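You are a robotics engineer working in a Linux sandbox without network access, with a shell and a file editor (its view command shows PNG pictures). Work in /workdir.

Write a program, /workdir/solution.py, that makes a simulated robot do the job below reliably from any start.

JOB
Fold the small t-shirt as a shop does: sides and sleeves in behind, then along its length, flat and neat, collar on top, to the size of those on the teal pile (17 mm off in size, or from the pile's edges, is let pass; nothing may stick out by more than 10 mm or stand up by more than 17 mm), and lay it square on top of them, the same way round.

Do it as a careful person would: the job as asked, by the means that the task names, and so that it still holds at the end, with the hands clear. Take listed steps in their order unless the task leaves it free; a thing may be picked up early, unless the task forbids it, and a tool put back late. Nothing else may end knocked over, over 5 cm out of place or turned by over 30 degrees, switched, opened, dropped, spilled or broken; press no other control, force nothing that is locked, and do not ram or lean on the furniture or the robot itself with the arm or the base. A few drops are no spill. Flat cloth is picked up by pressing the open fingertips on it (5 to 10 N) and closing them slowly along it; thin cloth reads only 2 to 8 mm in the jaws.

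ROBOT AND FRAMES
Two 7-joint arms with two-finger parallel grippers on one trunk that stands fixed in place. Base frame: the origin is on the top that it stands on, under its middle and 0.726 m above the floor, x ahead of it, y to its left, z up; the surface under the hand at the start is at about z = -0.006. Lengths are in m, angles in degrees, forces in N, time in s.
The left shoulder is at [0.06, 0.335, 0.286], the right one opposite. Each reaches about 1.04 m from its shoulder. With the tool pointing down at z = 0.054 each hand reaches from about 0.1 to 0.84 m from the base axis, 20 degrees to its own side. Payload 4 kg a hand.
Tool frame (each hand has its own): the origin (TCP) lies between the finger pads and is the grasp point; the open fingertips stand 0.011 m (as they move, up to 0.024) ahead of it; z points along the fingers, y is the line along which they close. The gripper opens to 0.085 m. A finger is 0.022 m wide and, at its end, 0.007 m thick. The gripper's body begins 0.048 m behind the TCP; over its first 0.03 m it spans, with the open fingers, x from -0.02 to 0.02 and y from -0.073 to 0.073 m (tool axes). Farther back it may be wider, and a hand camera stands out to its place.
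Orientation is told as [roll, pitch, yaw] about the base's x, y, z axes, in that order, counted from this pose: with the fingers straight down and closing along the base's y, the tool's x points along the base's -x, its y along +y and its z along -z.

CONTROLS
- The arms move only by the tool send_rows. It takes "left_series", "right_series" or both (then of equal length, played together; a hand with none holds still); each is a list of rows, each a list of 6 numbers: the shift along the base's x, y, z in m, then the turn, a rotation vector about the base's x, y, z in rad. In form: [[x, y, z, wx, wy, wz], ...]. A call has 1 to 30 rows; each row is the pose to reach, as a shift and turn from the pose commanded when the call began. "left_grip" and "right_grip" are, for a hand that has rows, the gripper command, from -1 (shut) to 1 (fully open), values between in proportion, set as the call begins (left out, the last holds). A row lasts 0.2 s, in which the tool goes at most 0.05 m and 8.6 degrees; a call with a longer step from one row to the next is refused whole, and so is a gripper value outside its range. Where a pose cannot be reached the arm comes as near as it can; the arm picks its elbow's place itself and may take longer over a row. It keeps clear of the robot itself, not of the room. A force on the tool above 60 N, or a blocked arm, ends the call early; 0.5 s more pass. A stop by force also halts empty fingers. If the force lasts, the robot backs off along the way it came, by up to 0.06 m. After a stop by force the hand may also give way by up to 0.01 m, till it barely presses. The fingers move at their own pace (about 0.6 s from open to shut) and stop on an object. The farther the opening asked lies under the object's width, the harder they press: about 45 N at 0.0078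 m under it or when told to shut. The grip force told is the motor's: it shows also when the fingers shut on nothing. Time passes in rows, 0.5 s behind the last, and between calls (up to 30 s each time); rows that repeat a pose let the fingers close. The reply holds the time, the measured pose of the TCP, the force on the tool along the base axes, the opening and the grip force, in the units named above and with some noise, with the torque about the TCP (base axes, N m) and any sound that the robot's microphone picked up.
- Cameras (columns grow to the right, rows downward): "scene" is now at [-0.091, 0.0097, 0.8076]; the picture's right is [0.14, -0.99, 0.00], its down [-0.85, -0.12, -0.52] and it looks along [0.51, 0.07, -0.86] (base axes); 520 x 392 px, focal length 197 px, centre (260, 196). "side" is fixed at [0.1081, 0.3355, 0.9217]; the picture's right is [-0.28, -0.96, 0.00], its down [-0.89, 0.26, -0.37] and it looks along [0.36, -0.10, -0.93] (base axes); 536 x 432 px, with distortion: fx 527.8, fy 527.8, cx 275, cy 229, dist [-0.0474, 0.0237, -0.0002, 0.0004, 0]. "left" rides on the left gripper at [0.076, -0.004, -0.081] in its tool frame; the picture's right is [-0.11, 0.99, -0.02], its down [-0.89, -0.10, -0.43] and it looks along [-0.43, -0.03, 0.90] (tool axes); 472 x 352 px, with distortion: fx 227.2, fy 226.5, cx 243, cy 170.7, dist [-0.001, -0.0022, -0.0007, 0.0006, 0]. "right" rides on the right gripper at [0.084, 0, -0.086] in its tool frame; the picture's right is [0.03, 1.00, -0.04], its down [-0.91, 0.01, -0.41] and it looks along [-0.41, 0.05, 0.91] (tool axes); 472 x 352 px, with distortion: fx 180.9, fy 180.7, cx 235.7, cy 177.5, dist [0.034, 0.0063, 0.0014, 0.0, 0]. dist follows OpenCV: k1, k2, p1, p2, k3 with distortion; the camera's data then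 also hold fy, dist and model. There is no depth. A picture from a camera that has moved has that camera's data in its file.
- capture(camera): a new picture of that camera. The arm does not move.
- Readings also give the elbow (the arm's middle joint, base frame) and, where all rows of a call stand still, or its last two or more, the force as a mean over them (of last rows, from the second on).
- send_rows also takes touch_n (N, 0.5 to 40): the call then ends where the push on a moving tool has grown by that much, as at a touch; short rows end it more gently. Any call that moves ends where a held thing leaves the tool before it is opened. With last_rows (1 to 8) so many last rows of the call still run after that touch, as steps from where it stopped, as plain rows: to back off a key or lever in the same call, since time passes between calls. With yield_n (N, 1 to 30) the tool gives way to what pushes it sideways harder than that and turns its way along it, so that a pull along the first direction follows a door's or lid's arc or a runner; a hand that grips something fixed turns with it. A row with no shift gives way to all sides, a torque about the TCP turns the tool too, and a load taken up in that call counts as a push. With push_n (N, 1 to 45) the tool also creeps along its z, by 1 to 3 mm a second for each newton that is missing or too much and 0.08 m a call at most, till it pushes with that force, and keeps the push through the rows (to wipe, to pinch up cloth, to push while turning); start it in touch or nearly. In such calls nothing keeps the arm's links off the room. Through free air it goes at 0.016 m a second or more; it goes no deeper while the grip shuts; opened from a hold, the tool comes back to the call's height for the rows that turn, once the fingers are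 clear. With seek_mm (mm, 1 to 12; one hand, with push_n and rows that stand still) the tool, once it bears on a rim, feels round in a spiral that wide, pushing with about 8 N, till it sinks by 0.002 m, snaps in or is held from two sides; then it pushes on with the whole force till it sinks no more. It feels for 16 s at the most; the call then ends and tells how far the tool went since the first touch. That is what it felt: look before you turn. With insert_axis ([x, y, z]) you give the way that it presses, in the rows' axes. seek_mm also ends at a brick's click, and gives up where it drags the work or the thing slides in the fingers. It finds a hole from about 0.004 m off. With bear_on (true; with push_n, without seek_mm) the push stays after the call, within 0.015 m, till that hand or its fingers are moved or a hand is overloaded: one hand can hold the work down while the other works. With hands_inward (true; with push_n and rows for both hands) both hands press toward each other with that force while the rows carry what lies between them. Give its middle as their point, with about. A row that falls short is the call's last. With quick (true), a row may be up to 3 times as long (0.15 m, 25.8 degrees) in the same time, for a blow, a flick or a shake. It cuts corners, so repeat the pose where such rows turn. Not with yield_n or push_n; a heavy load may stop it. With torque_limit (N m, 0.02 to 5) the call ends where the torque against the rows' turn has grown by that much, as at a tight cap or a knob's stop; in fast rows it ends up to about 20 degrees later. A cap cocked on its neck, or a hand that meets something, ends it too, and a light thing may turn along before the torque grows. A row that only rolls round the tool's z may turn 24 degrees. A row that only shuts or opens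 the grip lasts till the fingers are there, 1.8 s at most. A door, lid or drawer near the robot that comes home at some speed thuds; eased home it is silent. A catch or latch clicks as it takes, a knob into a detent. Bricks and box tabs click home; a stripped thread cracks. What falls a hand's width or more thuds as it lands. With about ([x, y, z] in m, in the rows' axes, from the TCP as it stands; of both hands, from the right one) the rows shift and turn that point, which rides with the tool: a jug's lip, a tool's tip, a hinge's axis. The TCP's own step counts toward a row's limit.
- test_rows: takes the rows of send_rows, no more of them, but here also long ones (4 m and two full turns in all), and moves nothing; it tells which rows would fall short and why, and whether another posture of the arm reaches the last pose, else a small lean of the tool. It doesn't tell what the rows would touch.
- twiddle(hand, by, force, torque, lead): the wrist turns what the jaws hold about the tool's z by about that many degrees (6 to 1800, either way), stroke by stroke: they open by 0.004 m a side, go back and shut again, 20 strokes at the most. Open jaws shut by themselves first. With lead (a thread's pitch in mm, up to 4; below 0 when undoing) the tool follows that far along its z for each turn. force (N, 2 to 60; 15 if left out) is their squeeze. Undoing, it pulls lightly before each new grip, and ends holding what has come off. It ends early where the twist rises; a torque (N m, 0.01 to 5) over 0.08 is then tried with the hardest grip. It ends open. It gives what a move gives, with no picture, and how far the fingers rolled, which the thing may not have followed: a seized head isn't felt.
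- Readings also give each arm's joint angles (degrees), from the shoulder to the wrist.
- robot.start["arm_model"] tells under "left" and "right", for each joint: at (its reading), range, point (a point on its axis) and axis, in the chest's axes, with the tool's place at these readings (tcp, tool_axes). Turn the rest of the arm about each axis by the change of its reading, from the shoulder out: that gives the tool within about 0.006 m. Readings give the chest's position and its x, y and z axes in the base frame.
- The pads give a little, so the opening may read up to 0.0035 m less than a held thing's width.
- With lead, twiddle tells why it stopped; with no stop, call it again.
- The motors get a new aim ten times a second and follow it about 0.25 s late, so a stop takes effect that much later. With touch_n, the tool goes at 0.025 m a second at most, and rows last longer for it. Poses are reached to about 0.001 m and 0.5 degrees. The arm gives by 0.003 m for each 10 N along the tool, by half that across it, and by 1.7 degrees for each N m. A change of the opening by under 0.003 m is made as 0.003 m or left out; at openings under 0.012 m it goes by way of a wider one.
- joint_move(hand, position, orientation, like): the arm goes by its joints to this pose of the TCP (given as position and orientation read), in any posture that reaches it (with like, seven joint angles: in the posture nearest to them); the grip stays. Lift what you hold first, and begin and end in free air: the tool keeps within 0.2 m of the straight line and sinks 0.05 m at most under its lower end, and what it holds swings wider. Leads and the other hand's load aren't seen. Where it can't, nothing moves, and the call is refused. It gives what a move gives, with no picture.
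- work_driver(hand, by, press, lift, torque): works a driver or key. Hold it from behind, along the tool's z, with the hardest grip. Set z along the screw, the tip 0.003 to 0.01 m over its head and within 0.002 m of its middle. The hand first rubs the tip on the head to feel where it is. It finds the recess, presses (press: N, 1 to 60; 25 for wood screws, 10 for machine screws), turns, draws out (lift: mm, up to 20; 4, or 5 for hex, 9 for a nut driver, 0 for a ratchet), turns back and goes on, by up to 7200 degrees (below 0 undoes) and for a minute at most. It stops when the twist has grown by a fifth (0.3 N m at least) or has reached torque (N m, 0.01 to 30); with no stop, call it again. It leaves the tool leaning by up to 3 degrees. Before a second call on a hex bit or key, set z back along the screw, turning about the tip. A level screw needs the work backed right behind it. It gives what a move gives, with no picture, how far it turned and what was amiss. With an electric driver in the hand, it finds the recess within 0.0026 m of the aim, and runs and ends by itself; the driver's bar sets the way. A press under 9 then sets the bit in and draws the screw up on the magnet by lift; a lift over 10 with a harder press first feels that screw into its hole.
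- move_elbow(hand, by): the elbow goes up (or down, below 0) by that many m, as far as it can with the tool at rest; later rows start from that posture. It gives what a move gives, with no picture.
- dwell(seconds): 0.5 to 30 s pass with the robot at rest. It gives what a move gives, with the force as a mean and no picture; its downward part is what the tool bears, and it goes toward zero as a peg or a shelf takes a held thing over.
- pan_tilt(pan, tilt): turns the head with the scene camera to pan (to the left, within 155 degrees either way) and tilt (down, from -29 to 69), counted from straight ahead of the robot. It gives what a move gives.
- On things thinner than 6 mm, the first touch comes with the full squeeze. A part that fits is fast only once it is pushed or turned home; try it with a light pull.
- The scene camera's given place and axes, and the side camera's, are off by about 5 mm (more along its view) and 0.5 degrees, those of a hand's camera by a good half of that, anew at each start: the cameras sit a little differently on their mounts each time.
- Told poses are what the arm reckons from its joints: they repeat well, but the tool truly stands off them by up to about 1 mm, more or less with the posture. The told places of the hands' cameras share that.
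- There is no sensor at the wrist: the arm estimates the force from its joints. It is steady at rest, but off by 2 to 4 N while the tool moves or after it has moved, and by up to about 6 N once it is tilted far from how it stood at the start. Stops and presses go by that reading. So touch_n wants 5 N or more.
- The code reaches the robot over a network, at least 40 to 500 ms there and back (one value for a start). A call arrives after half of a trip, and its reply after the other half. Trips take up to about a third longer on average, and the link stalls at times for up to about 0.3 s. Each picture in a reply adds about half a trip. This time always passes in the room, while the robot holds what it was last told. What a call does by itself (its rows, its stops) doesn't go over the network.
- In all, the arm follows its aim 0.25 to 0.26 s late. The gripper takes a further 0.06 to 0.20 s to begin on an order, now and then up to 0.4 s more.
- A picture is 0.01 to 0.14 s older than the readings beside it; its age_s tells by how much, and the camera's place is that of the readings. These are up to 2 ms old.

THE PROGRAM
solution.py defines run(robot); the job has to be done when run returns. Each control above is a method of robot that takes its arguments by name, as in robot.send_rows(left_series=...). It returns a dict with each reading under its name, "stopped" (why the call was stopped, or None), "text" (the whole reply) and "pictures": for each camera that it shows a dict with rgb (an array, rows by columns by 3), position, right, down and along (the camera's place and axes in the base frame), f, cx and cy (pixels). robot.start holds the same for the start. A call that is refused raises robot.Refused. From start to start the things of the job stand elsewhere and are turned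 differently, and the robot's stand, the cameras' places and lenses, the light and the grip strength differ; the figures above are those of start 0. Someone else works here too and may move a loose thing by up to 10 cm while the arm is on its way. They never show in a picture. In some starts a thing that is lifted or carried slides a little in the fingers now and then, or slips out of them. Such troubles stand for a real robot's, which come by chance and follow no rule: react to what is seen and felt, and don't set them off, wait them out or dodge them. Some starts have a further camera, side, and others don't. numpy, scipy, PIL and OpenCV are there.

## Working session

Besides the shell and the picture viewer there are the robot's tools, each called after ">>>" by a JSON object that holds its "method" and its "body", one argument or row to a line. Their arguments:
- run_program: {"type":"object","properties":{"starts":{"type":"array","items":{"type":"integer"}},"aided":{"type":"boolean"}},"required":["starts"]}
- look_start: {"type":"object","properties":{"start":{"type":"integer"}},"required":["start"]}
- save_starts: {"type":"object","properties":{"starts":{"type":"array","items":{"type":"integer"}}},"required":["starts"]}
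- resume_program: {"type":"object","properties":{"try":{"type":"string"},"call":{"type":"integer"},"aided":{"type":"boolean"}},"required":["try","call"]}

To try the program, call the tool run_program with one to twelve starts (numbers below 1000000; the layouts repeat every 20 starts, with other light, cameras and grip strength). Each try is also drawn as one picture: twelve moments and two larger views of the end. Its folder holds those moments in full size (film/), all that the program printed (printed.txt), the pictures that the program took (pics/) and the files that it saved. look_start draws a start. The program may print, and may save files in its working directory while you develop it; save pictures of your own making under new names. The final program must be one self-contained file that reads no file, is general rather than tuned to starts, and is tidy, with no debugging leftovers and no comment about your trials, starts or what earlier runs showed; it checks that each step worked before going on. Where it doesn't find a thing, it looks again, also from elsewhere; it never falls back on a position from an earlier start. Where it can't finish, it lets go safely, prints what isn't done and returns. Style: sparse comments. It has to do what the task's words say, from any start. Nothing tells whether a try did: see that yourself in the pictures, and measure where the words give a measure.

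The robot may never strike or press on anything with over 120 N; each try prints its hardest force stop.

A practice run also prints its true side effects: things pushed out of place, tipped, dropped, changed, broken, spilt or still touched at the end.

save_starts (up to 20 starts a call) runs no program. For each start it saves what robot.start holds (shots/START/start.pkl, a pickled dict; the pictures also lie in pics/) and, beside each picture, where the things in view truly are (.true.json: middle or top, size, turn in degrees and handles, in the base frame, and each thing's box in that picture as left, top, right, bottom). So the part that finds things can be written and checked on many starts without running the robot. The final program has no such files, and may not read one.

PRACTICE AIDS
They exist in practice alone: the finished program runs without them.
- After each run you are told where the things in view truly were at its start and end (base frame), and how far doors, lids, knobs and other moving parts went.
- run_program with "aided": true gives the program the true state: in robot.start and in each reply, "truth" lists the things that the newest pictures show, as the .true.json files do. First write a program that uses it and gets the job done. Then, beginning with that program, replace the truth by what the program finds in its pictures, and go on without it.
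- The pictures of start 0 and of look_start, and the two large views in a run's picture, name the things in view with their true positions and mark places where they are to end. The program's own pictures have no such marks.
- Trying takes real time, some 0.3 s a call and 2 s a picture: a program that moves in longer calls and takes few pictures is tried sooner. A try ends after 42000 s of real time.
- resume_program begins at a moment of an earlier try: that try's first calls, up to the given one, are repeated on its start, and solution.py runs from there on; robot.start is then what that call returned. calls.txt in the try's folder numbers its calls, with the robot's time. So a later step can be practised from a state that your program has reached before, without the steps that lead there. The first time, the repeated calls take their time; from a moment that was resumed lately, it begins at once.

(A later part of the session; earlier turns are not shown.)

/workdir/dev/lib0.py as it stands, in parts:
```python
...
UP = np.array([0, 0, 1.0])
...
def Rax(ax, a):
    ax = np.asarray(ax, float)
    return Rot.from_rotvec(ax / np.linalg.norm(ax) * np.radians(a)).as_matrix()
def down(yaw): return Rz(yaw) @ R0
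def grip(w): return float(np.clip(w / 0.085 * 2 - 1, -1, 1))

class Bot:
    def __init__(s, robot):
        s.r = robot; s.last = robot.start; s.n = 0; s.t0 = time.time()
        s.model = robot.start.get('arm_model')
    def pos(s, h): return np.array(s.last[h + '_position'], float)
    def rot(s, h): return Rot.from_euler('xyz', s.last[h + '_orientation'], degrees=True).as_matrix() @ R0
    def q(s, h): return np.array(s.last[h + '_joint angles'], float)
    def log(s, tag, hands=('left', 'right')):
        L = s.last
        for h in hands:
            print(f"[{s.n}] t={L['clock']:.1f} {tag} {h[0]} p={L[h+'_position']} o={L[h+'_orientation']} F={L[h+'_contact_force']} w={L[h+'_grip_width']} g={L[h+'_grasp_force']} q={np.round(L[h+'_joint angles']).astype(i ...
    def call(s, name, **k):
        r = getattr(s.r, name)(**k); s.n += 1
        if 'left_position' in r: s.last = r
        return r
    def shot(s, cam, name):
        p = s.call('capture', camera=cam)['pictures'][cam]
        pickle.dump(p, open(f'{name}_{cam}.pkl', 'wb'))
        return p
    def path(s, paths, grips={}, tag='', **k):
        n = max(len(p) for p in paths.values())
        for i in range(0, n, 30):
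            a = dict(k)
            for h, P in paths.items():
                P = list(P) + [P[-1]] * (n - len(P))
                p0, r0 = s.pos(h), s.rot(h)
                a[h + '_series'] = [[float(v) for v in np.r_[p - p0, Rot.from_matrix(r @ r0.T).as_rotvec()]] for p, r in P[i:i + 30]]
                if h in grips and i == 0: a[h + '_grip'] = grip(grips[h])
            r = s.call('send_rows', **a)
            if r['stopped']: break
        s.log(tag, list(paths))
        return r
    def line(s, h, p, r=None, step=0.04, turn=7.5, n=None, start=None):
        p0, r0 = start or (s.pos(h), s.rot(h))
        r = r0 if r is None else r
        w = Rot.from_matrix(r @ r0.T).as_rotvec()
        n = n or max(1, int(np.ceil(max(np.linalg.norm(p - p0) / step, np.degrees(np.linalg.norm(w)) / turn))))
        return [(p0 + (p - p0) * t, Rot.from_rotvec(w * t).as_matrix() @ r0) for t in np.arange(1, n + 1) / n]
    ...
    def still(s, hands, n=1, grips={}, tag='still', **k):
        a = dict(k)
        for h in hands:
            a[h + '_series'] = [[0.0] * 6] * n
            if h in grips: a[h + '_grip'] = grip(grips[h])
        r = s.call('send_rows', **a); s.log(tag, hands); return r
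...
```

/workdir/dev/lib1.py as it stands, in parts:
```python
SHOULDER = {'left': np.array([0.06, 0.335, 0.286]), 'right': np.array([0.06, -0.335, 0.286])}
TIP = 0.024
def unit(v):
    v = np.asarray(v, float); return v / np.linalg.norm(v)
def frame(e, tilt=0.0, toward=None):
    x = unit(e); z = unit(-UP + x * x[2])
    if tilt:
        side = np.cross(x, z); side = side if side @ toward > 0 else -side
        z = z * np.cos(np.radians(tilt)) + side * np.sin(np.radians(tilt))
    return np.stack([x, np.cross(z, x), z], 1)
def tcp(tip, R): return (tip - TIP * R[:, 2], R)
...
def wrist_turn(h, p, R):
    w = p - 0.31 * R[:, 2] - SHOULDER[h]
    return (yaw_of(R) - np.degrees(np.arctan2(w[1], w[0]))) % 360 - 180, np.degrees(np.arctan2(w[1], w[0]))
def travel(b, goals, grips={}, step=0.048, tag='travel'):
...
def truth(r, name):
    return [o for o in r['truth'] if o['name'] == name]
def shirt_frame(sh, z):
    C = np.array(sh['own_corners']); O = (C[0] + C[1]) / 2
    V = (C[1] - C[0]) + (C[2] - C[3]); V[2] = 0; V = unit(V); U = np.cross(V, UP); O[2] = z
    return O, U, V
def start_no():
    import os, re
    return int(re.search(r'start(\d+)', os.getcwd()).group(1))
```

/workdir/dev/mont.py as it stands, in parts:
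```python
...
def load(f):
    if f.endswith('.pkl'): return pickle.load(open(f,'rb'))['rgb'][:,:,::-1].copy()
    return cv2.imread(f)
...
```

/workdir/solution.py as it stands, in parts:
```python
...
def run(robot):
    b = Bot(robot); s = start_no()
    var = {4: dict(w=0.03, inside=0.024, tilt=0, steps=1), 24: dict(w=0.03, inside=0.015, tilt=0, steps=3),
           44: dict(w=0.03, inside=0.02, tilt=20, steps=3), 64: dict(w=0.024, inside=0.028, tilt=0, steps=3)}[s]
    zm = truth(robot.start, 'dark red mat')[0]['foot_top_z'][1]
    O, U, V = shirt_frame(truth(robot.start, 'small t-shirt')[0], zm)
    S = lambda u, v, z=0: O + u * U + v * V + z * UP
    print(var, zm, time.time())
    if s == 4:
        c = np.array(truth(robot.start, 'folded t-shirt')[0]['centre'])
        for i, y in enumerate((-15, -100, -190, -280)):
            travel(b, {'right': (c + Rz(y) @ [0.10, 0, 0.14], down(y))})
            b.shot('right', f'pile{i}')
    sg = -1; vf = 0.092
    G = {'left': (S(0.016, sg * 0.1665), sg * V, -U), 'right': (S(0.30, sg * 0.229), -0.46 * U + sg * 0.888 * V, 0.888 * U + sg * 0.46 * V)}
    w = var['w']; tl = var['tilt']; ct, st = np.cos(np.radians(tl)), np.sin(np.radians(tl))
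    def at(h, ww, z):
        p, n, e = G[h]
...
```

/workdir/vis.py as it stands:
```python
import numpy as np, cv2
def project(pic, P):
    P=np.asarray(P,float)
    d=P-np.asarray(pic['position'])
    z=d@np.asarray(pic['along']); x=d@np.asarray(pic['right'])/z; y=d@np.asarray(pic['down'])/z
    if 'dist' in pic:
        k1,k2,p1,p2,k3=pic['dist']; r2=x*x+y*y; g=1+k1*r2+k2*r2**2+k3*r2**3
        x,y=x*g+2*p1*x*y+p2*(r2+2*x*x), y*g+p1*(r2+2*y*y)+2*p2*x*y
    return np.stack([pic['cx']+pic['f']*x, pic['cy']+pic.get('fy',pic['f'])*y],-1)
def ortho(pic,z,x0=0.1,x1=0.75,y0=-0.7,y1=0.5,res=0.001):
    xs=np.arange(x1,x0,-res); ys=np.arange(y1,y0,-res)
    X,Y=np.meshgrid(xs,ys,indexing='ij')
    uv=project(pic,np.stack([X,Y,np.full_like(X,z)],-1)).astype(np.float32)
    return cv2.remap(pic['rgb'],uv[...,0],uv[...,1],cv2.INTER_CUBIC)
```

View /workdir/a.png

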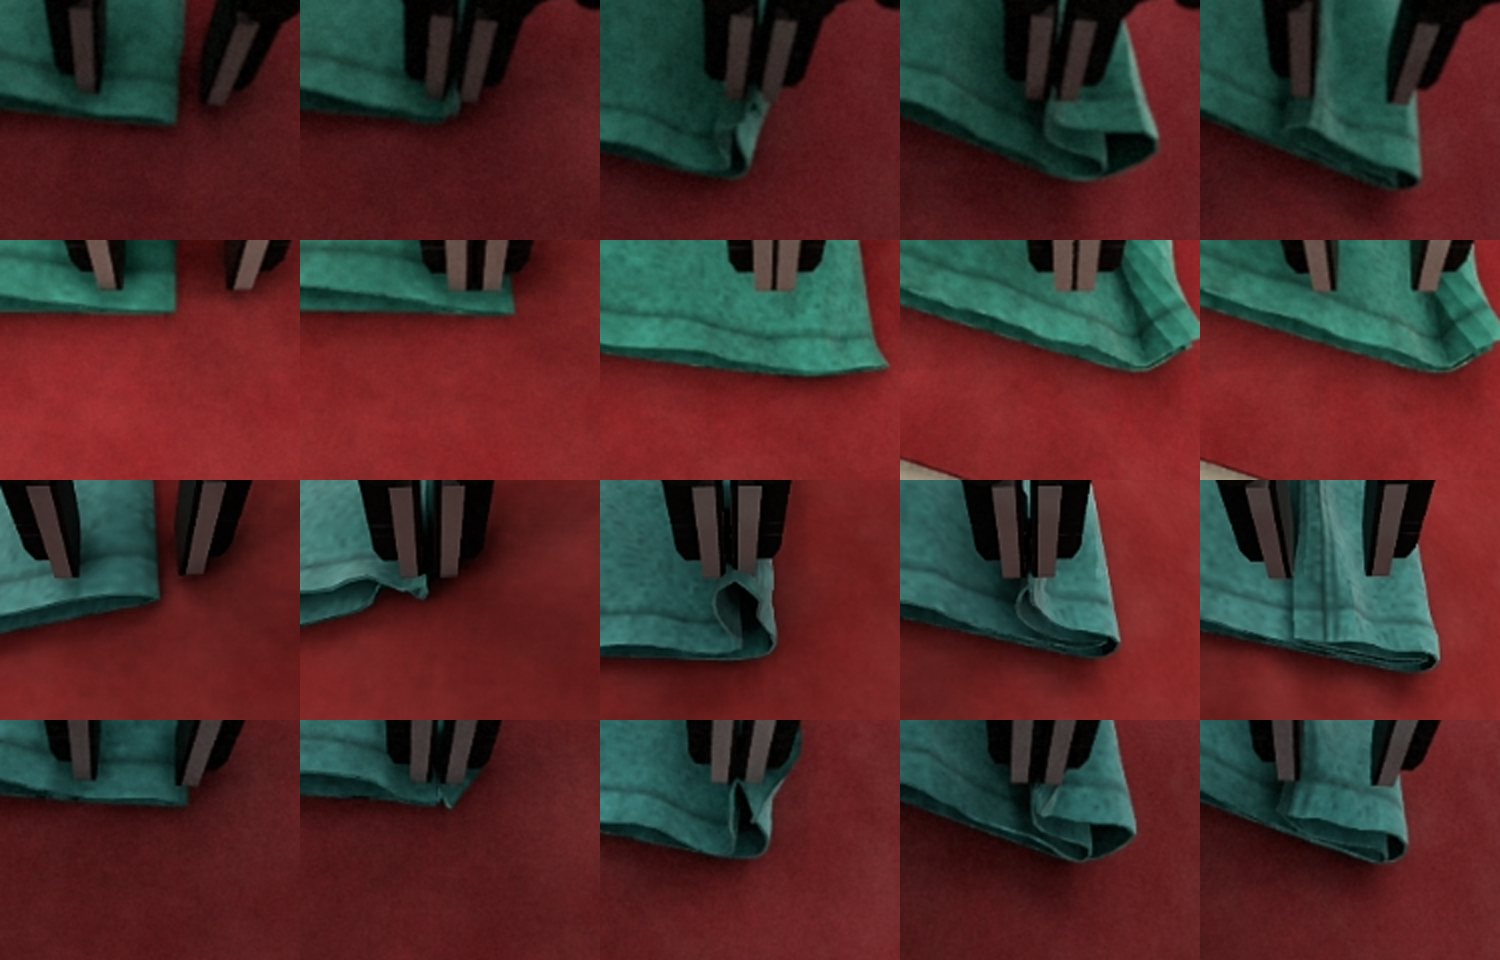

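View /workdir/b.png

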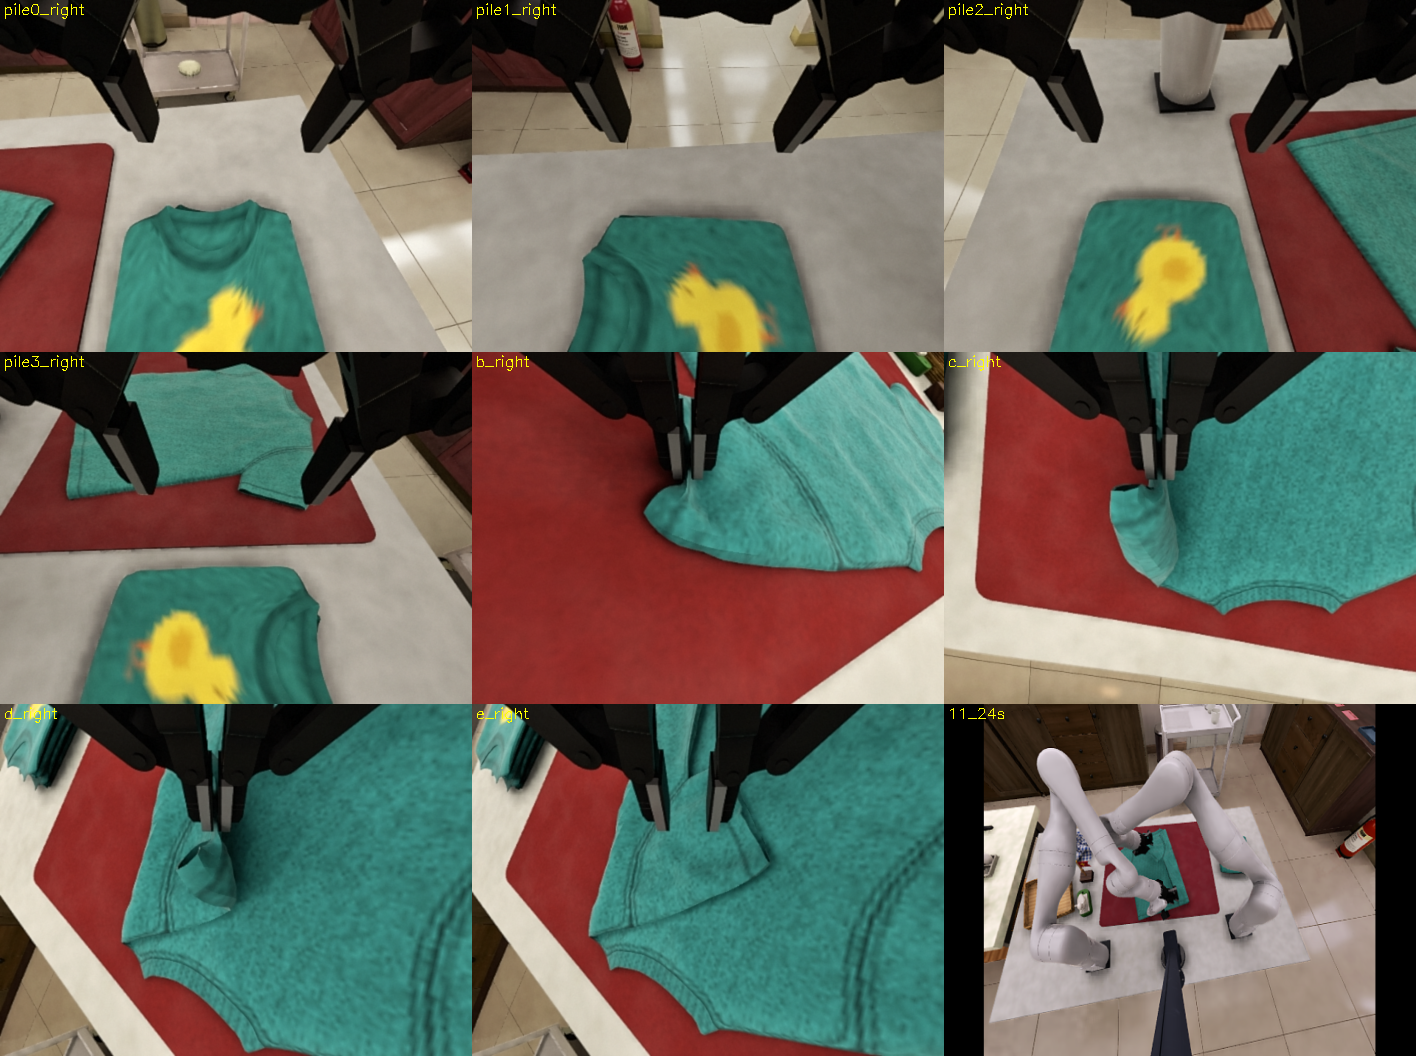

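```bash
cd /workdir && cat >> vis.py <<'E'
def ortho_f(pic,O,U,ur,vr,z,res=0.001):
    U=np.array([U[0],U[1],0.]); U/=np.linalg.norm(U); V=np.array([-U[1],U[0],0])
    us=np.arange(ur[1],ur[0],-res); vs=np.arange(vr[1],vr[0],-res)
    A,B=np.meshgrid(us,vs,indexing='ij')
    P=np.array([O[0],O[1],z])+A[...,None]*U+B[...,None]*V
    uv=project(pic,P).astype(np.float32)
    uv[(P-pic['position'])@pic['along']<0.03]=-9
    return cv2.remap(pic['rgb'],uv[...,0],uv[...,1],cv2.INTER_CUBIC)
E
python3 -c "
import pickle,cv2,numpy as np
from vis import *
o=[]
U=np.array([np.cos(np.radians(-8)),np.sin(np.radians(-8))]); V=np.array([-U[1],U[0]]); O=np.array([0.399,-0.413])
C=np.array([[0.295, -0.33], [0.276, -0.468], [0.473, -0.518], [0.499, -0.334],[0.305, -0.332], [0.28, -0.469], [0.473, -0.527], [0.507, -0.345]])-O
print(np.c_[C@U,C@V].round(4))
for i in range(4):
    p=pickle.load(open(f'runs/004_start4/pile{i}_right.pkl','rb'))
    im=ortho_f(p,O,U,(-.15,.15),(-.125,.125),0.027,0.00067)
    for k in range(-14,15,2):
        cv2.line(im,(0,int((.15-k/100)/.00067)),(8 if k else 20,int((.15-k/100)/.00067)),(255,0,0))
    for u in (-.12,.11): cv2.line(im,(0,int((.15-u)/.00067)),(400,int((.15-u)/.00067)),(255,0,0))
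    for v in (-.095,.095): cv2.line(im,(int((.125-v)/.00067),0),(int((.125-v)/.00067),450),(255,0,0))
    for c in C[:4]: cv2.circle(im,(int((.125-c@V)/.00067),int((.15-c@U)/.00067)),2,(255,0,255),-1)
    o.append(im)
a=np.hstack(o)
q=[]
for f,sl in (('runs/003_start4/c_right.pkl',(slice(10,170),slice(382,472))),('runs/003_start4/e_right.pkl',(slice(55,215),slice(382,472))),('runs/004_start44/e_right.pkl',(slice(0,160),slice(0,90)))):
    q.append(cv2.resize(pickle.load(open(f,'rb'))['rgb'][::-1,::-1][sl],None,fx=3,fy=3,interpolation=cv2.INTER_CUBIC))
q=np.hstack(q); b=np.zeros((q.shape[0],a.shape[1],3),np.uint8); b[:,:q.shape[1]]=q
cv2.imwrite('a.png',np.vstack([a,b])[:,:,::-1])"
```

```text
[[-0.1145  0.0677]
 [-0.1141 -0.0716]
 [ 0.0879 -0.0937]
 [ 0.088   0.0921]
 [-0.1044  0.0671]
 [-0.11   -0.072 ]
 [ 0.0891 -0.1026]
 [ 0.0975  0.0824]]
```

View /workdir/a.png

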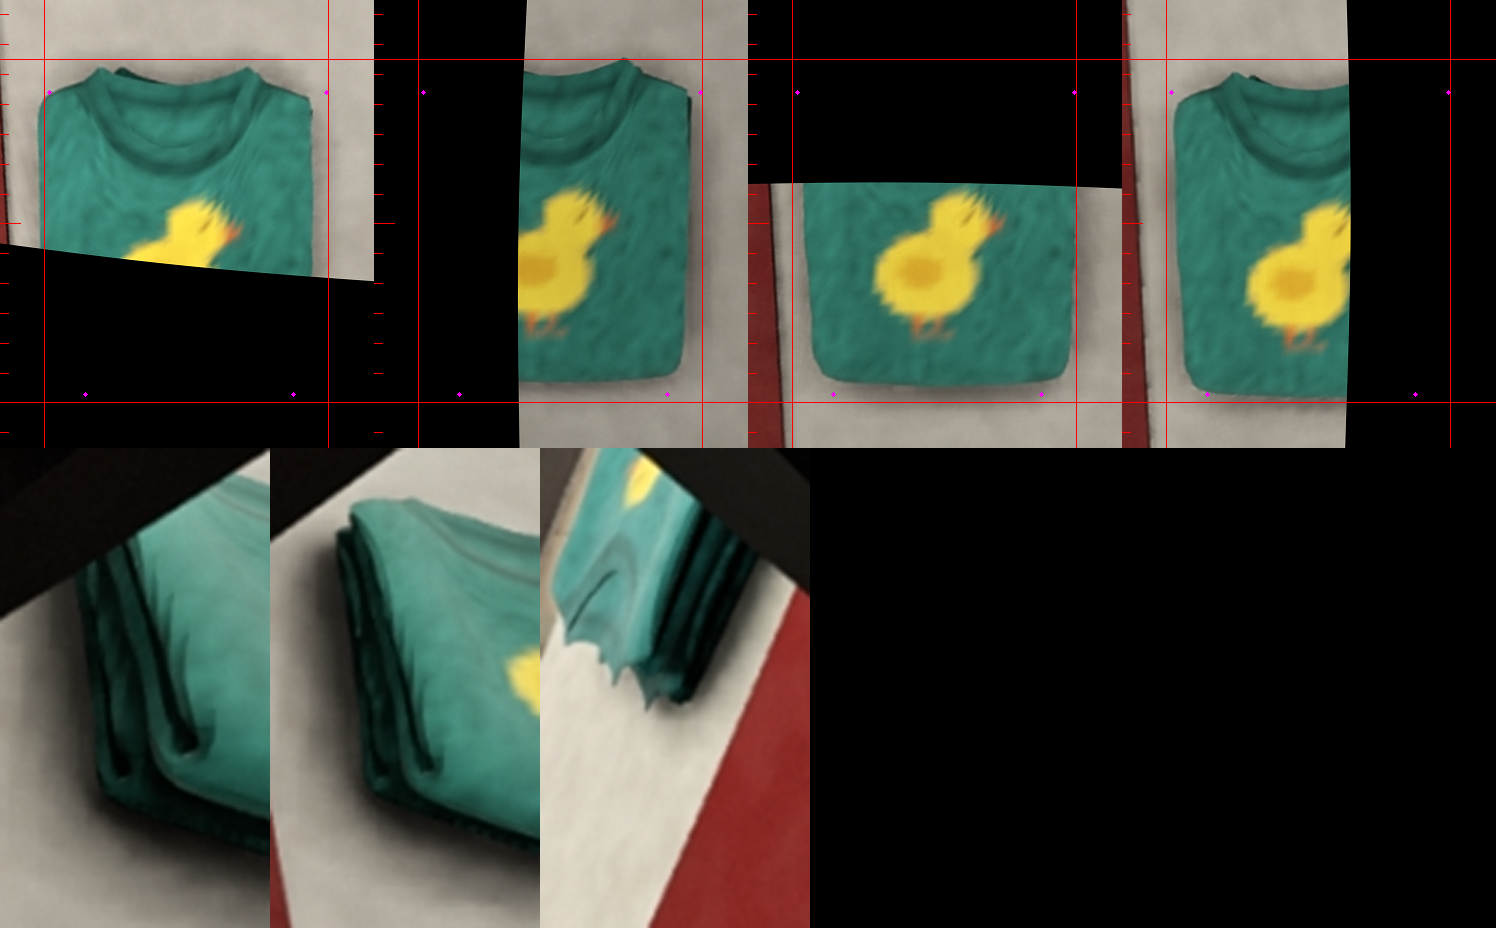

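```bash
cd /workdir/dev && python3 - <<'E'
s=open('lib0.py').read()
s=s.replace("            print(f\"[{s.n}]","            say(f\"[{s.n}]").replace("class Bot:","def say(*a):\n    with open('log.txt', 'a') as f: print(*a, file=f)\n\nclass Bot:")
open('lib0.py','w').write(s)
E
cat > lib2.py <<'E'
OTHER = {'left': 'right', 'right': 'left'}
HAND = 0.3335
def lean(h, tip, R):
    for _ in range(12):
        w = tip - HAND * R[:, 2]; w0 = w.copy()
        d = w - SHOULDER[h]; n = np.linalg.norm(d)
        w = SHOULDER[h] + d / n * np.clip(n, 0.275, 0.705)
        d = (w - SHOULDER[OTHER[h]]) * [1, 1, 0]; n = np.linalg.norm(d)
        w = w + d / n * max(0.21 - n, 0)
        if np.linalg.norm(w - w0) < 5e-4: break
        R = Rot.from_rotvec(np.cross(R[:, 2], unit(tip - w))).as_matrix() @ R
    return R
def pose(h, tip, R): return tcp(tip, lean(h, tip, R))
def low_corner(R, w): return abs(R[2, 1]) * (w / 2 + 0.007) + abs(R[2, 0]) * 0.011
def dense(b, paths, step=0.045, turn=8.0):
    out = {h: [] for h in paths}; prev = {h: (b.pos(h), b.rot(h)) for h in paths}
    for i in range(len(next(iter(paths.values())))):
        n = max(len(b.line(h, *paths[h][i], step=step, turn=turn, start=prev[h])) for h in paths)
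        for h in paths:
            out[h] += b.line(h, *paths[h][i], n=n, start=prev[h]); prev[h] = paths[h][i]
    return out
def edge_grasp(b, G, w, inside, tilt, steps, thick=0.002, press=0.0015):
    Rs = {h: lean(h, p, frame(e, tilt, -n)) for h, (p, n, e) in G.items()}
    def at(h, ww, z):
        p, n, e = G[h]; R = Rs[h]; st = -R[:, 2] @ n
        extra = max(0, thick - max(st, 0) * (ww + 0.007))
        return tcp(p + n * (ww / 2 * np.sqrt(1 - st * st) - inside) + UP * (z + low_corner(R, ww) + 0.5 * extra), R)
    travel(b, {h: at(h, w, 0.05) for h in G}, {h: w for h in G})
    b.path({h: [at(h, w, z) for z in (0.03, 0.015, 0.007, 0.003, 0.0, -press)] for h in G}, tag='down')
    ws = np.linspace(w, 0.004, steps + 1)
    for k in range(steps):
        a = {}
        for h in G:
            sh = at(h, ws[k + 1], 0)[0] - at(h, ws[k], 0)[0]
            a[h + '_series'] = [[*map(float, sh), 0, 0, 0]]; a[h + '_grip'] = grip(max(ws[k + 1], 0.0125) if k < steps - 1 else 0)
        b.call('send_rows', **a); b.log('close', list(G))
def tip_of(b, h): return b.pos(h) + TIP * b.rot(h)[:, 2]
def release(b, dirs, w=0.02, wipe=0.035):
    b.still(list(dirs), 1, {h: w for h in dirs}, tag='open')
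    b.path(dense(b, {h: [pose(h, tip_of(b, h) + d * wipe * a + UP * z, b.rot(h)) for a, z in ((0.3, 0.0), (0.65, 0.002), (1, 0.008), (1, 0.04), (1, 0.08))] for h, d in dirs.items()}), tag='off')
def survey(b, name, c, yaw):
    travel(b, {'right': pose('right', np.r_[c[:2] + [0.03, -0.03], 0.22], down(180)), 'left': pose('left', np.array([0.42, max(c[1] + 0.25, 0.2), 0.22]), down(-110))}, {'left': 0.085, 'right': 0.085})
    b.shot('right', name); b.shot('left', name); say(name, truth(b.last, 'small t-shirt'))
E
cat > e3.py <<'E'
def run(robot):
    b = Bot(robot); s = start_no()
    var = dict(tilt=20, inside=0.022, steps=2, rel=20, htilt=20, hin=0.026, ftilt=20, fin=0.035)
    var.update({0: {}, 2: dict(tilt=10, fin=0.05), 6: dict(steps=1), 10: dict(rel=0, ftilt=30), 13: dict(tilt=10, htilt=10, ftilt=10), 17: dict(steps=3, hin=0.032),
                7: dict(steps=1, fin=0.028), 11: dict(rel=10, fin=0.045, ftilt=30)}[s])
    zm = truth(robot.start, 'dark red mat')[0]['foot_top_z'][1]
    O, U, V = shirt_frame(truth(robot.start, 'small t-shirt')[0], zm)
    pile = max(truth(robot.start, 'folded t-shirt'), key=lambda o: o['top_z'])
    S = lambda u, v, z=0: O + u * U + v * V + z * UP
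    say(var, zm); pickle.dump((O, U, V), open('frame.pk', 'wb'))
    vf = 0.090
    for sg in (-1, 1):
        hh, hs = ('left', 'right') if sg < 0 else ('right', 'left')
        G = {hh: (S(0.018, sg * 0.1665), sg * V, -U), hs: (S(0.30, sg * 0.229), -0.46 * U + sg * 0.888 * V, 0.888 * U + sg * 0.46 * V)}
        edge_grasp(b, G, 0.032, var['inside'], var['tilt'], var['steps'])
        def arc(h, t):
            p, n, e = G[h]; g = p - n * (var['inside'] * (1 - t) + 0.012 * t)
            u, r = (g - O) @ U, abs((g - O) @ V) - vf
            ph = np.pi * t
            tip = S(u, sg * (vf + r * np.cos(ph) + 0.006 * t), 0.8 * r * np.sin(ph) + (0.012 if h == hh else 0.018) * t)
            ee = Rax(U, sg * 180 * t) @ e; ee[2] *= 0.5
            return pose(h, tip, frame(ee, -var['tilt'] + (var['tilt'] + var['rel']) * t, sg * V))
        b.path(dense(b, {h: [arc(h, t) for t in np.arange(1, 13) / 12] for h in G}), tag='arc')
        release(b, {hh: -sg * V, hs: -0.46 * U - sg * 0.888 * V})
        survey(b, f'a{(sg + 1) // 2}', S(0.22, 0), 0)
    G = {'left': (S(0, 0.065), -U, V), 'right': (S(0, -0.065), -U, -V)}
    G = {h: (p, n, unit(e - 0.08 * UP)) for h, (p, n, e) in G.items()}
    edge_grasp(b, G, var['hin'] + 0.01, var['hin'], var['htilt'], var['steps'], thick=0.004)
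    b.shot('right', 'b0')
    def arc(h, t):
        p, n, e = G[h]; u0 = var['hin']; u1 = 0.412; ph = np.pi * t; r = (u1 - u0) / 2
        tip = p + U * (u0 + r * (1 - np.cos(ph))) + UP * (0.72 * r * np.sin(ph) ** 1.3 + 0.02 * t)
        return pose(h, tip, frame(e, -var['htilt'] + (var['htilt'] + 25) * t, -U))
    b.path(dense(b, {h: [arc(h, t) for t in np.arange(1, 13) / 20] for h in G}), tag='arc')
    b.shot('right', 'b1'); b.shot('scene', 'b1')
    b.path(dense(b, {h: [arc(h, t) for t in np.arange(13, 21) / 20] for h in G}), tag='arc')
    release(b, {h: U for h in G}, w=0.026)
    survey(b, 'b2', S(0.34, 0), 0)
    C = np.array(pile['corners']); hi = C[np.argsort(-C[:, 2])[:2]].mean(0); lo = C[np.argsort(C[:, 2])[:2]].mean(0)
    A = unit((hi - lo) * [1, 1, 0]); P0 = np.r_[lo[:2], pile['top_z'] - 0.003]; B = np.cross(UP, A)
    pickle.dump((P0, A, B), open('pile.pk', 'wb'))
    pic = pickle.load(open('b2_right.pkl', 'rb'))
    us = np.arange(0.30, 0.15, -0.001); uv = project(pic, np.array([S(u, 0, 0.012) for u in us])).round().astype(int)
    c = pic['rgb'][uv[:, 1], uv[:, 0]].astype(int); uf = us[np.argmax(c[:, 0] > c[:, 1])]
    say('fold edge', uf); uf = np.clip(uf, 0.21, 0.235)
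    h = 'right'
    edge_grasp(b, {h: (S(uf, 0), -U, -V)}, var['fin'] + 0.016, var['fin'], var['ftilt'], 3, thick=0.008)
    b.shot('right', 'c0')
    def watch(c, d=0.42):
        eye = c + d * unit([-0.1, 1, 0.35]); eye[2] = max(eye[2], 0.3); z = unit(c - eye)
        x = unit(UP - z * z[2]); R = np.stack([x, np.cross(z, x), z], 1); R = R @ Rax([0, 1, 0], 8)
        return pose('left', eye - R @ [0.08, 0, -0.105], R)
    t0 = tip_of(b, h)
    b.path(dense(b, {h: [pose(h, t0 + U * 0.10 * t ** 1.5 + UP * 0.26 * t, frame(-V, var['ftilt'] * (1 - t), U)) for t in np.arange(1, 11) / 10]}), tag='lift')
    b.shot('left', 'c1'); b.shot('right', 'c1'); b.shot('scene', 'c1')
    travel(b, {h: pose(h, P0 + A * 0.29 + UP * 0.21, frame(B))}, step=0.03)
    travel(b, {'left': pose('left', np.array([P0[0] + 0.1, P0[1] + 0.3, 0.16]), Rax([1, 0, 0], -50) @ down(-90))})
    b.shot('left', 'c2'); b.shot('scene', 'c2')
    lay = lambda t: pose(h, P0 + A * (0.29 - 0.27 * t) + UP * (0.19 - 0.172 * t), frame(B, 30 * t, A))
    b.path(dense(b, {h: [lay(t) for t in np.arange(0, 9) / 16]}), tag='lay')
    b.shot('left', 'c3')
    b.path(dense(b, {h: [lay(t) for t in np.arange(9, 17) / 16]}), tag='lay')
    b.shot('left', 'c4')
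    release(b, {h: -A}, w=0.04, wipe=0.025)
    b.shot('left', 'c5')
    travel(b, {h: pose(h, P0 + A * 0.11 + [-0.0, 0, 0.2], down(180))}, {h: 0.085})
    b.shot('right', 'd'); b.shot('scene', 'd')
    say(truth(b.last, 'small t-shirt')); print(time.time() - b.t0)
E
sed -n '/^def project/,/^def ortho(/p' ../vis.py | head -n -1 > libv.py
cat lib0.py lib1.py lib2.py libv.py e3.py > ../solution.py
cat > fake.py <<'E'
import sys, os, pickle, json, numpy as np
from scipy.spatial.transform import Rotation as Rot
class Fake:
    class Refused(Exception): pass
    def __init__(s, n):
        s.start = pickle.load(open(f'/workdir/shots/{n}/start.pkl','rb'))
        s.start['truth'] = json.load(open(f'/workdir/shots/{n}/pics/000_scene.true.json'))['things']
        s.st = dict(s.start)
    def capture(s, camera): s.st['clock'] += 0.4; return dict(s.st)
    def send_rows(s, **k):
        for h in ('left','right'):
            if h+'_series' not in k: continue
            R = np.array([[0]*6]+k[h+'_series']); assert 2 <= len(R) <= 31
            assert np.linalg.norm(np.diff(R[:,:3],axis=0),axis=1).max() <= 0.05, R
            r = Rot.from_rotvec(R[:,3:]); assert np.degrees((r[1:]*r[:-1].inv()).magnitude()).max() <= 8.6, R
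            s.st[h+'_position'] = np.round(np.array(s.st[h+'_position'])+R[-1,:3],4).tolist()
            s.st[h+'_orientation'] = np.round((r[-1]*Rot.from_euler('xyz',s.st[h+'_orientation'],degrees=True)).as_euler('xyz',degrees=True),1).tolist()
            import solution as S
            j = S.wrist_turn(h, np.array(s.st[h+'_position']), Rot.from_euler('xyz',s.st[h+'_orientation'],degrees=True).as_matrix()@S.R0)[0]
            s.st[h+'_joint angles'] = [0]*6+[j if h=='right' else -j]
        s.st['clock'] += 0.2*len(R)+0.6
        return dict(s.st)
sys.path.insert(0,'/workdir'); import solution
for n in map(int,sys.argv[1:]):
    os.makedirs(f'/tmp/start{n}',exist_ok=True); os.chdir(f'/tmp/start{n}'); os.system('rm -f log.txt')
    f=Fake(n); solution.run(f); print(n,f.st['clock'])
E
python3 fake.py 0 2 6 10 13 17 7 11
```

```text
0.08948135375976562
0 112.20000000000006
0.08551383018493652
2 111.40000000000009
0.07996916770935059
6 103.80000000000004
0.08083486557006836
10 105.60000000000004
0.0801088809967041
13 101.20000000000006
0.08272433280944824
17 108.20000000000009
0.08278059959411621
7 110.40000000000006
0.08240771293640137
11 106.80000000000008
```

>>> {"method": "run_program", "body": {
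  "starts": [0,2,6,10,13,17,7,11],
  "aided": true
}}

```text
start 0: the program ran to its end; ended at 120 s after 61 calls; force stops 0; side effects: none; picture: runs/005_start0/film.png
truly, at the start (base frame, m): small t-shirt middle [0.431, 0.106, 0.0], its own corners (two of the hem, then the upper outer ends) [[0.255, -0.119, 0.0], [0.162, 0.201, 0.0], [0.47, 0.38, 0.001], [0.611, -0.104, 0.001]], the middle of its top edge [0.625, 0.163, 0.0], 100% lying open; easter banner middle [0.387, 0.481, 0.067], turned -72.0 degrees; checked napkin middle [0.544, 0.618, 0.005], its own corners [[0.436, 0.724, -0.005], [0.464, 0.51, -0.005], [0.65, 0.5, -0.005], [0.615, 0.733, -0.005]], 48% lying open; banner block middle [0.379, 0.507, 0.006], turned -72.0 degrees; dark red mat middle [0.438, 0.126, -0.004], turned -85.0 degrees; plaster lamb middle [0.25, 0.495, 0.034], turned -160.0 degrees; square basket middle [0.28, 0.69, 0.009], turned -85.0 degrees; folded t-shirt middle [0.398, -0.35, 0.024]
truly, at the end (base frame, m): small t-shirt middle [0.375, -0.352, 0.044], its own corners (two of the hem, then the upper outer ends) [[0.394, -0.211, -0.004], [0.471, -0.384, 0.039], [0.407, -0.333, 0.043], [0.401, -0.402, 0.052]], the middle of its top edge [0.501, -0.33, 0.044], 32% lying open; folded t-shirt middle [0.397, -0.35, 0.023]; folded t-shirt middle [0.405, -0.354, 0.004]; dark red mat middle [0.438, 0.126, -0.004], turned -85.0 degrees
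915.6772854328156

start 2: the program crashed; ended at 70 s after 25 calls; force stops 0; side effects: none; picture: runs/005_start2/film.png
truly, at the start (base frame, m): small t-shirt middle [0.423, 0.158, 0.003], its own corners (two of the hem, then the upper outer ends) [[0.218, -0.041, 0.003], [0.169, 0.289, 0.003], [0.499, 0.424, 0.004], [0.573, -0.075, 0.004]], the middle of its top edge [0.623, 0.188, 0.003], 100% lying open; easter banner middle [0.403, 0.506, 0.07], turned -100.0 degrees; dark red mat middle [0.401, 0.126, -0.001], turned -88.0 degrees; banner block middle [0.407, 0.533, 0.009], turned -100.0 degrees; plaster lamb middle [0.281, 0.508, 0.037], turned -136.0 degrees; checked napkin middle [0.584, 0.614, 0.009], its own corners [[0.484, 0.727, -0.002], [0.497, 0.512, -0.002], [0.681, 0.489, -0.002], [0.663, 0.724, -0.002]], 48% lying open; square basket middle [0.329, 0.707, 0.012], turned -81.0 degrees; folded t-shirt middle [0.458, -0.336, 0.027]; folded t-shirt middle [0.46, -0.344, 0.007]
truly, at the end (base frame, m): small t-shirt middle [0.42, 0.153, 0.01], its own corners (two of the hem, then the upper outer ends) [[0.205, 0.074, 0.017], [0.193, 0.154, 0.02], [0.531, 0.113, 0.034], [0.54, 0.122, 0.022]], the middle of its top edge [0.621, 0.187, 0.003], 55% lying open; dark red mat middle [0.401, 0.126, -0.001], turned -88.0 degrees; plaster lamb middle [0.281, 0.508, 0.037], turned -136.0 degrees; easter banner middle [0.403, 0.506, 0.07], turned -100.0 degrees; banner block middle [0.407, 0.533, 0.009], turned -100.0 degrees
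Traceback (most recent call last):
  File "solution.py", line 182, in run
    edge_grasp(b, G, var['hin'] + 0.01, var['hin'], var['htilt'], var['steps'], thick=0.004)
    ~~~~~~~~~~^^^^^^^^^^^^^^^^^^^^^^^^^^^^^^^^^^^^^^^^^^^^^^^^^^^^^^^^^^^^^^^^^^^^^^^^^^^^^^
  File "solution.py", line 132, in edge_grasp
    b.path({h: [at(h, w, z) for z in (0.03, 0.015, 0.007, 0.003, 0.0, -press)] for h in G}, tag='down')
    ~~~~~~^^^^^^^^^^^^^^^^^^^^^^^^^^^^^^^^^^^^^^^^^^^^^^^^^^^^^^^^^^^^^^^^^^^^^^^^^^^^^^^^^^^^^^^^^^^^^
  File "solution.py", line 44, in path
    r = s.call('send_rows', **a)
  File "solution.py", line 28, in call
    r = getattr(s.r, name)(**k); s.n += 1
Refused: row 1 steps farther than a row can; nothing moved

start 6: the program ran to its end; ended at 95 s after 56 calls; force stops 0; side effects: none; picture: runs/005_start6/film.png
truly, at the start (base frame, m): small t-shirt middle [0.434, -0.099, -0.001], its own corners (two of the hem, then the upper outer ends) [[0.208, -0.273, -0.002], [0.196, 0.059, -0.001], [0.539, 0.157, -0.001], [0.557, -0.347, -0.001]], the middle of its top edge [0.636, -0.092, -0.002], 100% lying open; easter banner middle [0.476, 0.307, 0.066], turned -91.0 degrees; dark red mat middle [0.412, -0.078, -0.005], turned -93.0 degrees; banner block middle [0.477, 0.335, 0.005], turned -91.0 degrees; folded t-shirt middle [0.315, -0.518, 0.022]; plaster lamb middle [0.309, 0.318, 0.033], turned -167.0 degrees; folded t-shirt middle [0.321, -0.524, 0.002]; checked napkin middle [0.629, 0.393, 0.004], its own corners [[0.542, 0.517, -0.007], [0.531, 0.301, -0.007], [0.712, 0.258, -0.007], [0.72, 0.493, -0.007]], 48% lying open
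truly, at the end (base frame, m): small t-shirt middle [0.309, -0.51, 0.044], its own corners (two of the hem, then the upper outer ends) [[0.452, -0.511, 0.038], [0.46, -0.517, 0.047], [0.259, -0.429, 0.033], [0.291, -0.577, 0.036]], the middle of its top edge [0.397, -0.496, 0.035], 27% lying open; folded t-shirt middle [0.314, -0.517, 0.021]; dark red mat middle [0.412, -0.078, -0.005], turned -93.0 degrees; folded t-shirt middle [0.321, -0.524, 0.002]
766.6510179042816

start 10: the program ran to its end; ended at 121 s after 60 calls; force stops 0; side effects: none; picture: runs/005_start10/film.png
truly, at the start (base frame, m): small t-shirt middle [0.472, -0.092, 0.003], its own corners (two of the hem, then the upper outer ends) [[0.288, -0.31, 0.002], [0.206, 0.012, 0.003], [0.52, 0.181, 0.003], [0.645, -0.308, 0.003]], the middle of its top edge [0.668, -0.042, 0.002], 100% lying open; easter banner middle [0.424, 0.296, 0.07], turned -83.0 degrees; banner block middle [0.42, 0.323, 0.009], turned -83.0 degrees; dark red mat middle [0.405, -0.069, -0.001], turned -85.0 degrees; plaster lamb middle [0.306, 0.314, 0.037], turned -173.0 degrees; folded t-shirt middle [0.476, -0.547, 0.026]; checked napkin middle [0.595, 0.432, 0.008], its own corners [[0.486, 0.538, -0.003], [0.515, 0.324, -0.003], [0.7, 0.314, -0.003], [0.666, 0.547, -0.003]], 48% lying open; folded t-shirt middle [0.479, -0.555, 0.006]
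truly, at the end (base frame, m): small t-shirt middle [0.527, -0.549, 0.051], its own corners (two of the hem, then the upper outer ends) [[0.535, -0.548, 0.051], [0.536, -0.554, 0.048], [0.627, -0.553, 0.028], [0.607, -0.59, 0.034]], the middle of its top edge [0.631, -0.575, 0.001], 28% lying open; dark red mat middle [0.405, -0.069, -0.001], turned -85.0 degrees; folded t-shirt middle [0.476, -0.547, 0.025]; folded t-shirt middle [0.479, -0.555, 0.006]
945.1875002384186

start 13: the program ran to its end; ended at 108 s after 59 calls; force stops 0; side effects: none; picture: runs/005_start13/film.png
truly, at the start (base frame, m): small t-shirt middle [0.452, 0.011, 0.006], its own corners (two of the hem, then the upper outer ends) [[0.225, -0.162, 0.005], [0.216, 0.171, 0.006], [0.56, 0.266, 0.006], [0.574, -0.238, 0.006]], the middle of its top edge [0.655, 0.016, 0.005], 100% lying open; easter banner middle [0.457, 0.389, 0.073], turned -97.0 degrees; dark red mat middle [0.458, 0.012, 0.002], turned -92.0 degrees; banner block middle [0.46, 0.417, 0.012], turned -97.0 degrees; plaster lamb middle [0.342, 0.423, 0.04], turned 167.0 degrees; folded t-shirt middle [0.315, -0.413, 0.029]; checked napkin middle [0.654, 0.481, 0.011], its own corners [[0.568, 0.606, 0.0], [0.555, 0.39, 0.0], [0.736, 0.346, 0.0], [0.746, 0.581, 0.0]], 48% lying open; folded t-shirt middle [0.32, -0.42, 0.009]; square basket middle [0.423, 0.588, 0.015], turned -94.0 degrees
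truly, at the end (base frame, m): small t-shirt middle [0.309, -0.411, 0.052], its own corners (two of the hem, then the upper outer ends) [[0.432, -0.356, 0.042], [0.401, -0.453, 0.05], [0.333, -0.365, 0.048], [0.307, -0.444, 0.052]], the middle of its top edge [0.413, -0.458, 0.045], 28% lying open; folded t-shirt middle [0.312, -0.412, 0.028]; dark red mat middle [0.458, 0.012, 0.002], turned -92.0 degrees; folded t-shirt middle [0.32, -0.42, 0.009]
904.899400472641

start 17: the program ran to its end; ended at 114 s after 64 calls; force stops 0; side effects: none; picture: runs/005_start17/film.png
truly, at the start (base frame, m): small t-shirt middle [0.411, -0.018, 0.004], its own corners (two of the hem, then the upper outer ends) [[0.166, -0.165, 0.003], [0.194, 0.167, 0.004], [0.547, 0.223, 0.005], [0.504, -0.28, 0.005]], the middle of its top edge [0.613, -0.035, 0.003], 100% lying open; folded t-shirt middle [0.386, -0.479, 0.027]; easter banner middle [0.447, 0.35, 0.071], turned -97.0 degrees; folded t-shirt middle [0.384, -0.487, 0.007]; dark red mat middle [0.378, -0.007, 0.0], turned -97.0 degrees; banner block middle [0.45, 0.378, 0.01], turned -97.0 degrees; plaster lamb middle [0.33, 0.391, 0.038], turned -176.0 degrees
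truly, at the end (base frame, m): small t-shirt middle [0.388, -0.487, 0.057], its own corners (two of the hem, then the upper outer ends) [[0.47, -0.523, 0.039], [0.392, -0.528, 0.047], [0.473, -0.516, 0.047], [0.397, -0.554, 0.055]], the middle of its top edge [0.41, -0.59, 0.07], 25% lying open; dark red mat middle [0.379, -0.007, 0.0], turned -97.0 degrees; folded t-shirt middle [0.385, -0.479, 0.026]; folded t-shirt middle [0.384, -0.487, 0.007]; easter banner middle [0.447, 0.35, 0.071], turned -97.0 degrees
911.3950669765472

start 7: the program ran to its end; ended at 102 s after 58 calls; force stops 1, the hardest at 60 N; side effects: none; picture: runs/005_start7/film.png
truly, at the start (base frame, m): small t-shirt middle [0.444, 0.017, -0.002], its own corners (two of the hem, then the upper outer ends) [[0.245, -0.188, -0.003], [0.186, 0.14, -0.002], [0.512, 0.285, -0.002], [0.601, -0.211, -0.002]], the middle of its top edge [0.643, 0.053, -0.003], 100% lying open; easter banner middle [0.415, 0.363, 0.065], turned -93.0 degrees; dark red mat middle [0.46, -0.01, -0.006], turned -84.0 degrees; banner block middle [0.416, 0.391, 0.004], turned -93.0 degrees; plaster lamb middle [0.279, 0.363, 0.032], turned -177.0 degrees; folded t-shirt middle [0.406, -0.476, 0.021]; folded t-shirt middle [0.414, -0.478, 0.001]
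truly, at the end (base frame, m): small t-shirt middle [0.449, -0.435, 0.041], its own corners (two of the hem, then the upper outer ends) [[0.468, -0.371, 0.024], [0.437, -0.433, 0.046], [0.528, -0.375, -0.003], [0.521, -0.412, 0.04]], the middle of its top edge [0.562, -0.362, 0.003], 29% lying open; folded t-shirt middle [0.402, -0.478, 0.021]; folded t-shirt middle [0.414, -0.478, 0.001]; dark red mat middle [0.46, -0.01, -0.006], turned -84.0 degrees
692.3843166828156

start 11: the program ran to its end; ended at 123 s after 60 calls; force stops 0; side effects: none; picture: runs/005_start11/film.png
truly, at the start (base frame, m): small t-shirt middle [0.466, 0.079, 0.0], its own corners (two of the hem, then the upper outer ends) [[0.226, -0.075, 0.0], [0.243, 0.257, 0.0], [0.594, 0.325, 0.001], [0.567, -0.179, 0.001]], the middle of its top edge [0.668, 0.068, 0.0], 100% lying open; easter banner middle [0.532, 0.454, 0.067], turned -49.0 degrees; banner block middle [0.514, 0.475, 0.006], turned -49.0 degrees; plaster lamb middle [0.372, 0.486, 0.034], turned 169.0 degrees; dark red mat middle [0.431, 0.1, -0.004], turned -98.0 degrees; folded t-shirt middle [0.429, -0.338, 0.024]; checked napkin middle [0.691, 0.552, 0.005], its own corners [[0.609, 0.68, -0.006], [0.589, 0.465, -0.006], [0.768, 0.414, -0.006], [0.786, 0.649, -0.006]], 48% lying open; folded t-shirt middle [0.435, -0.344, 0.004]; square basket middle [0.431, 0.679, 0.009], turned -80.0 degrees
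truly, at the end (base frame, m): small t-shirt middle [0.422, -0.334, 0.045], its own corners (two of the hem, then the upper outer ends) [[0.568, -0.321, 0.041], [0.572, -0.364, 0.015], [0.378, -0.27, 0.033], [0.37, -0.381, 0.037]], the middle of its top edge [0.511, -0.341, 0.036], 28% lying open; dark red mat middle [0.431, 0.1, -0.004], turned -98.0 degrees; folded t-shirt middle [0.426, -0.338, 0.023]; folded t-shirt middle [0.435, -0.344, 0.003]
918.1259534358978
```

```bash
cd /workdir && cat > dev/stages.py <<'E'
import sys, pickle, glob, os, numpy as np, cv2
sys.path.insert(0,'/workdir')
from vis import *
run=sys.argv[1]; cols=[]
for d in sorted(glob.glob(f'/workdir/runs/{run}_start*'),key=lambda x:int(x.split('start')[1])):
    O,U,V=pickle.load(open(d+'/frame.pk','rb')); col=[]
    for n,ur,z in (('a1',(-.03,.48),.006),('b2',(.18,.5),.012),('d',(-.05,.31),.012)):
        try:
            p=pickle.load(open(f'{d}/{n}_right.pkl','rb'))
            if n=='d': O,U,V=pickle.load(open(d+'/pile.pk','rb'))
            im=ortho_f(p,O,U,ur,(-.14,.14),O[2]+z,0.0014)
        except Exception as e: im=np.zeros((len(np.arange(ur[1],ur[0],-.0014)),len(np.arange(.14,-.14,-.0014)),3),np.uint8)
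        col.append(im)
    col=np.vstack(col); cv2.putText(col,d.split('start')[1],(3,18),0,.6,(255,255,0),2); cols.append(col)
cv2.imwrite('/workdir/a.png',np.hstack(cols)[:,:,::-1])
E
python3 dev/stages.py 005; grep -E "stopped" runs/005_*/log.txt | grep " r p" | sed -E 's/p=.*q=\[[^]]*\]//; s/; the comm.*//' | cut -c6-200
```

```text
005_start6/log.txt:[21] t=47.2 down r  stopped in row 1 (left hand): the arm was blocked (arm near the other arm)
005_start7/log.txt:[23] t=54.4 close r  stopped in row 1 (right hand): the force on the tool passed its limit at 60 N (the readings are from after the stop)
```

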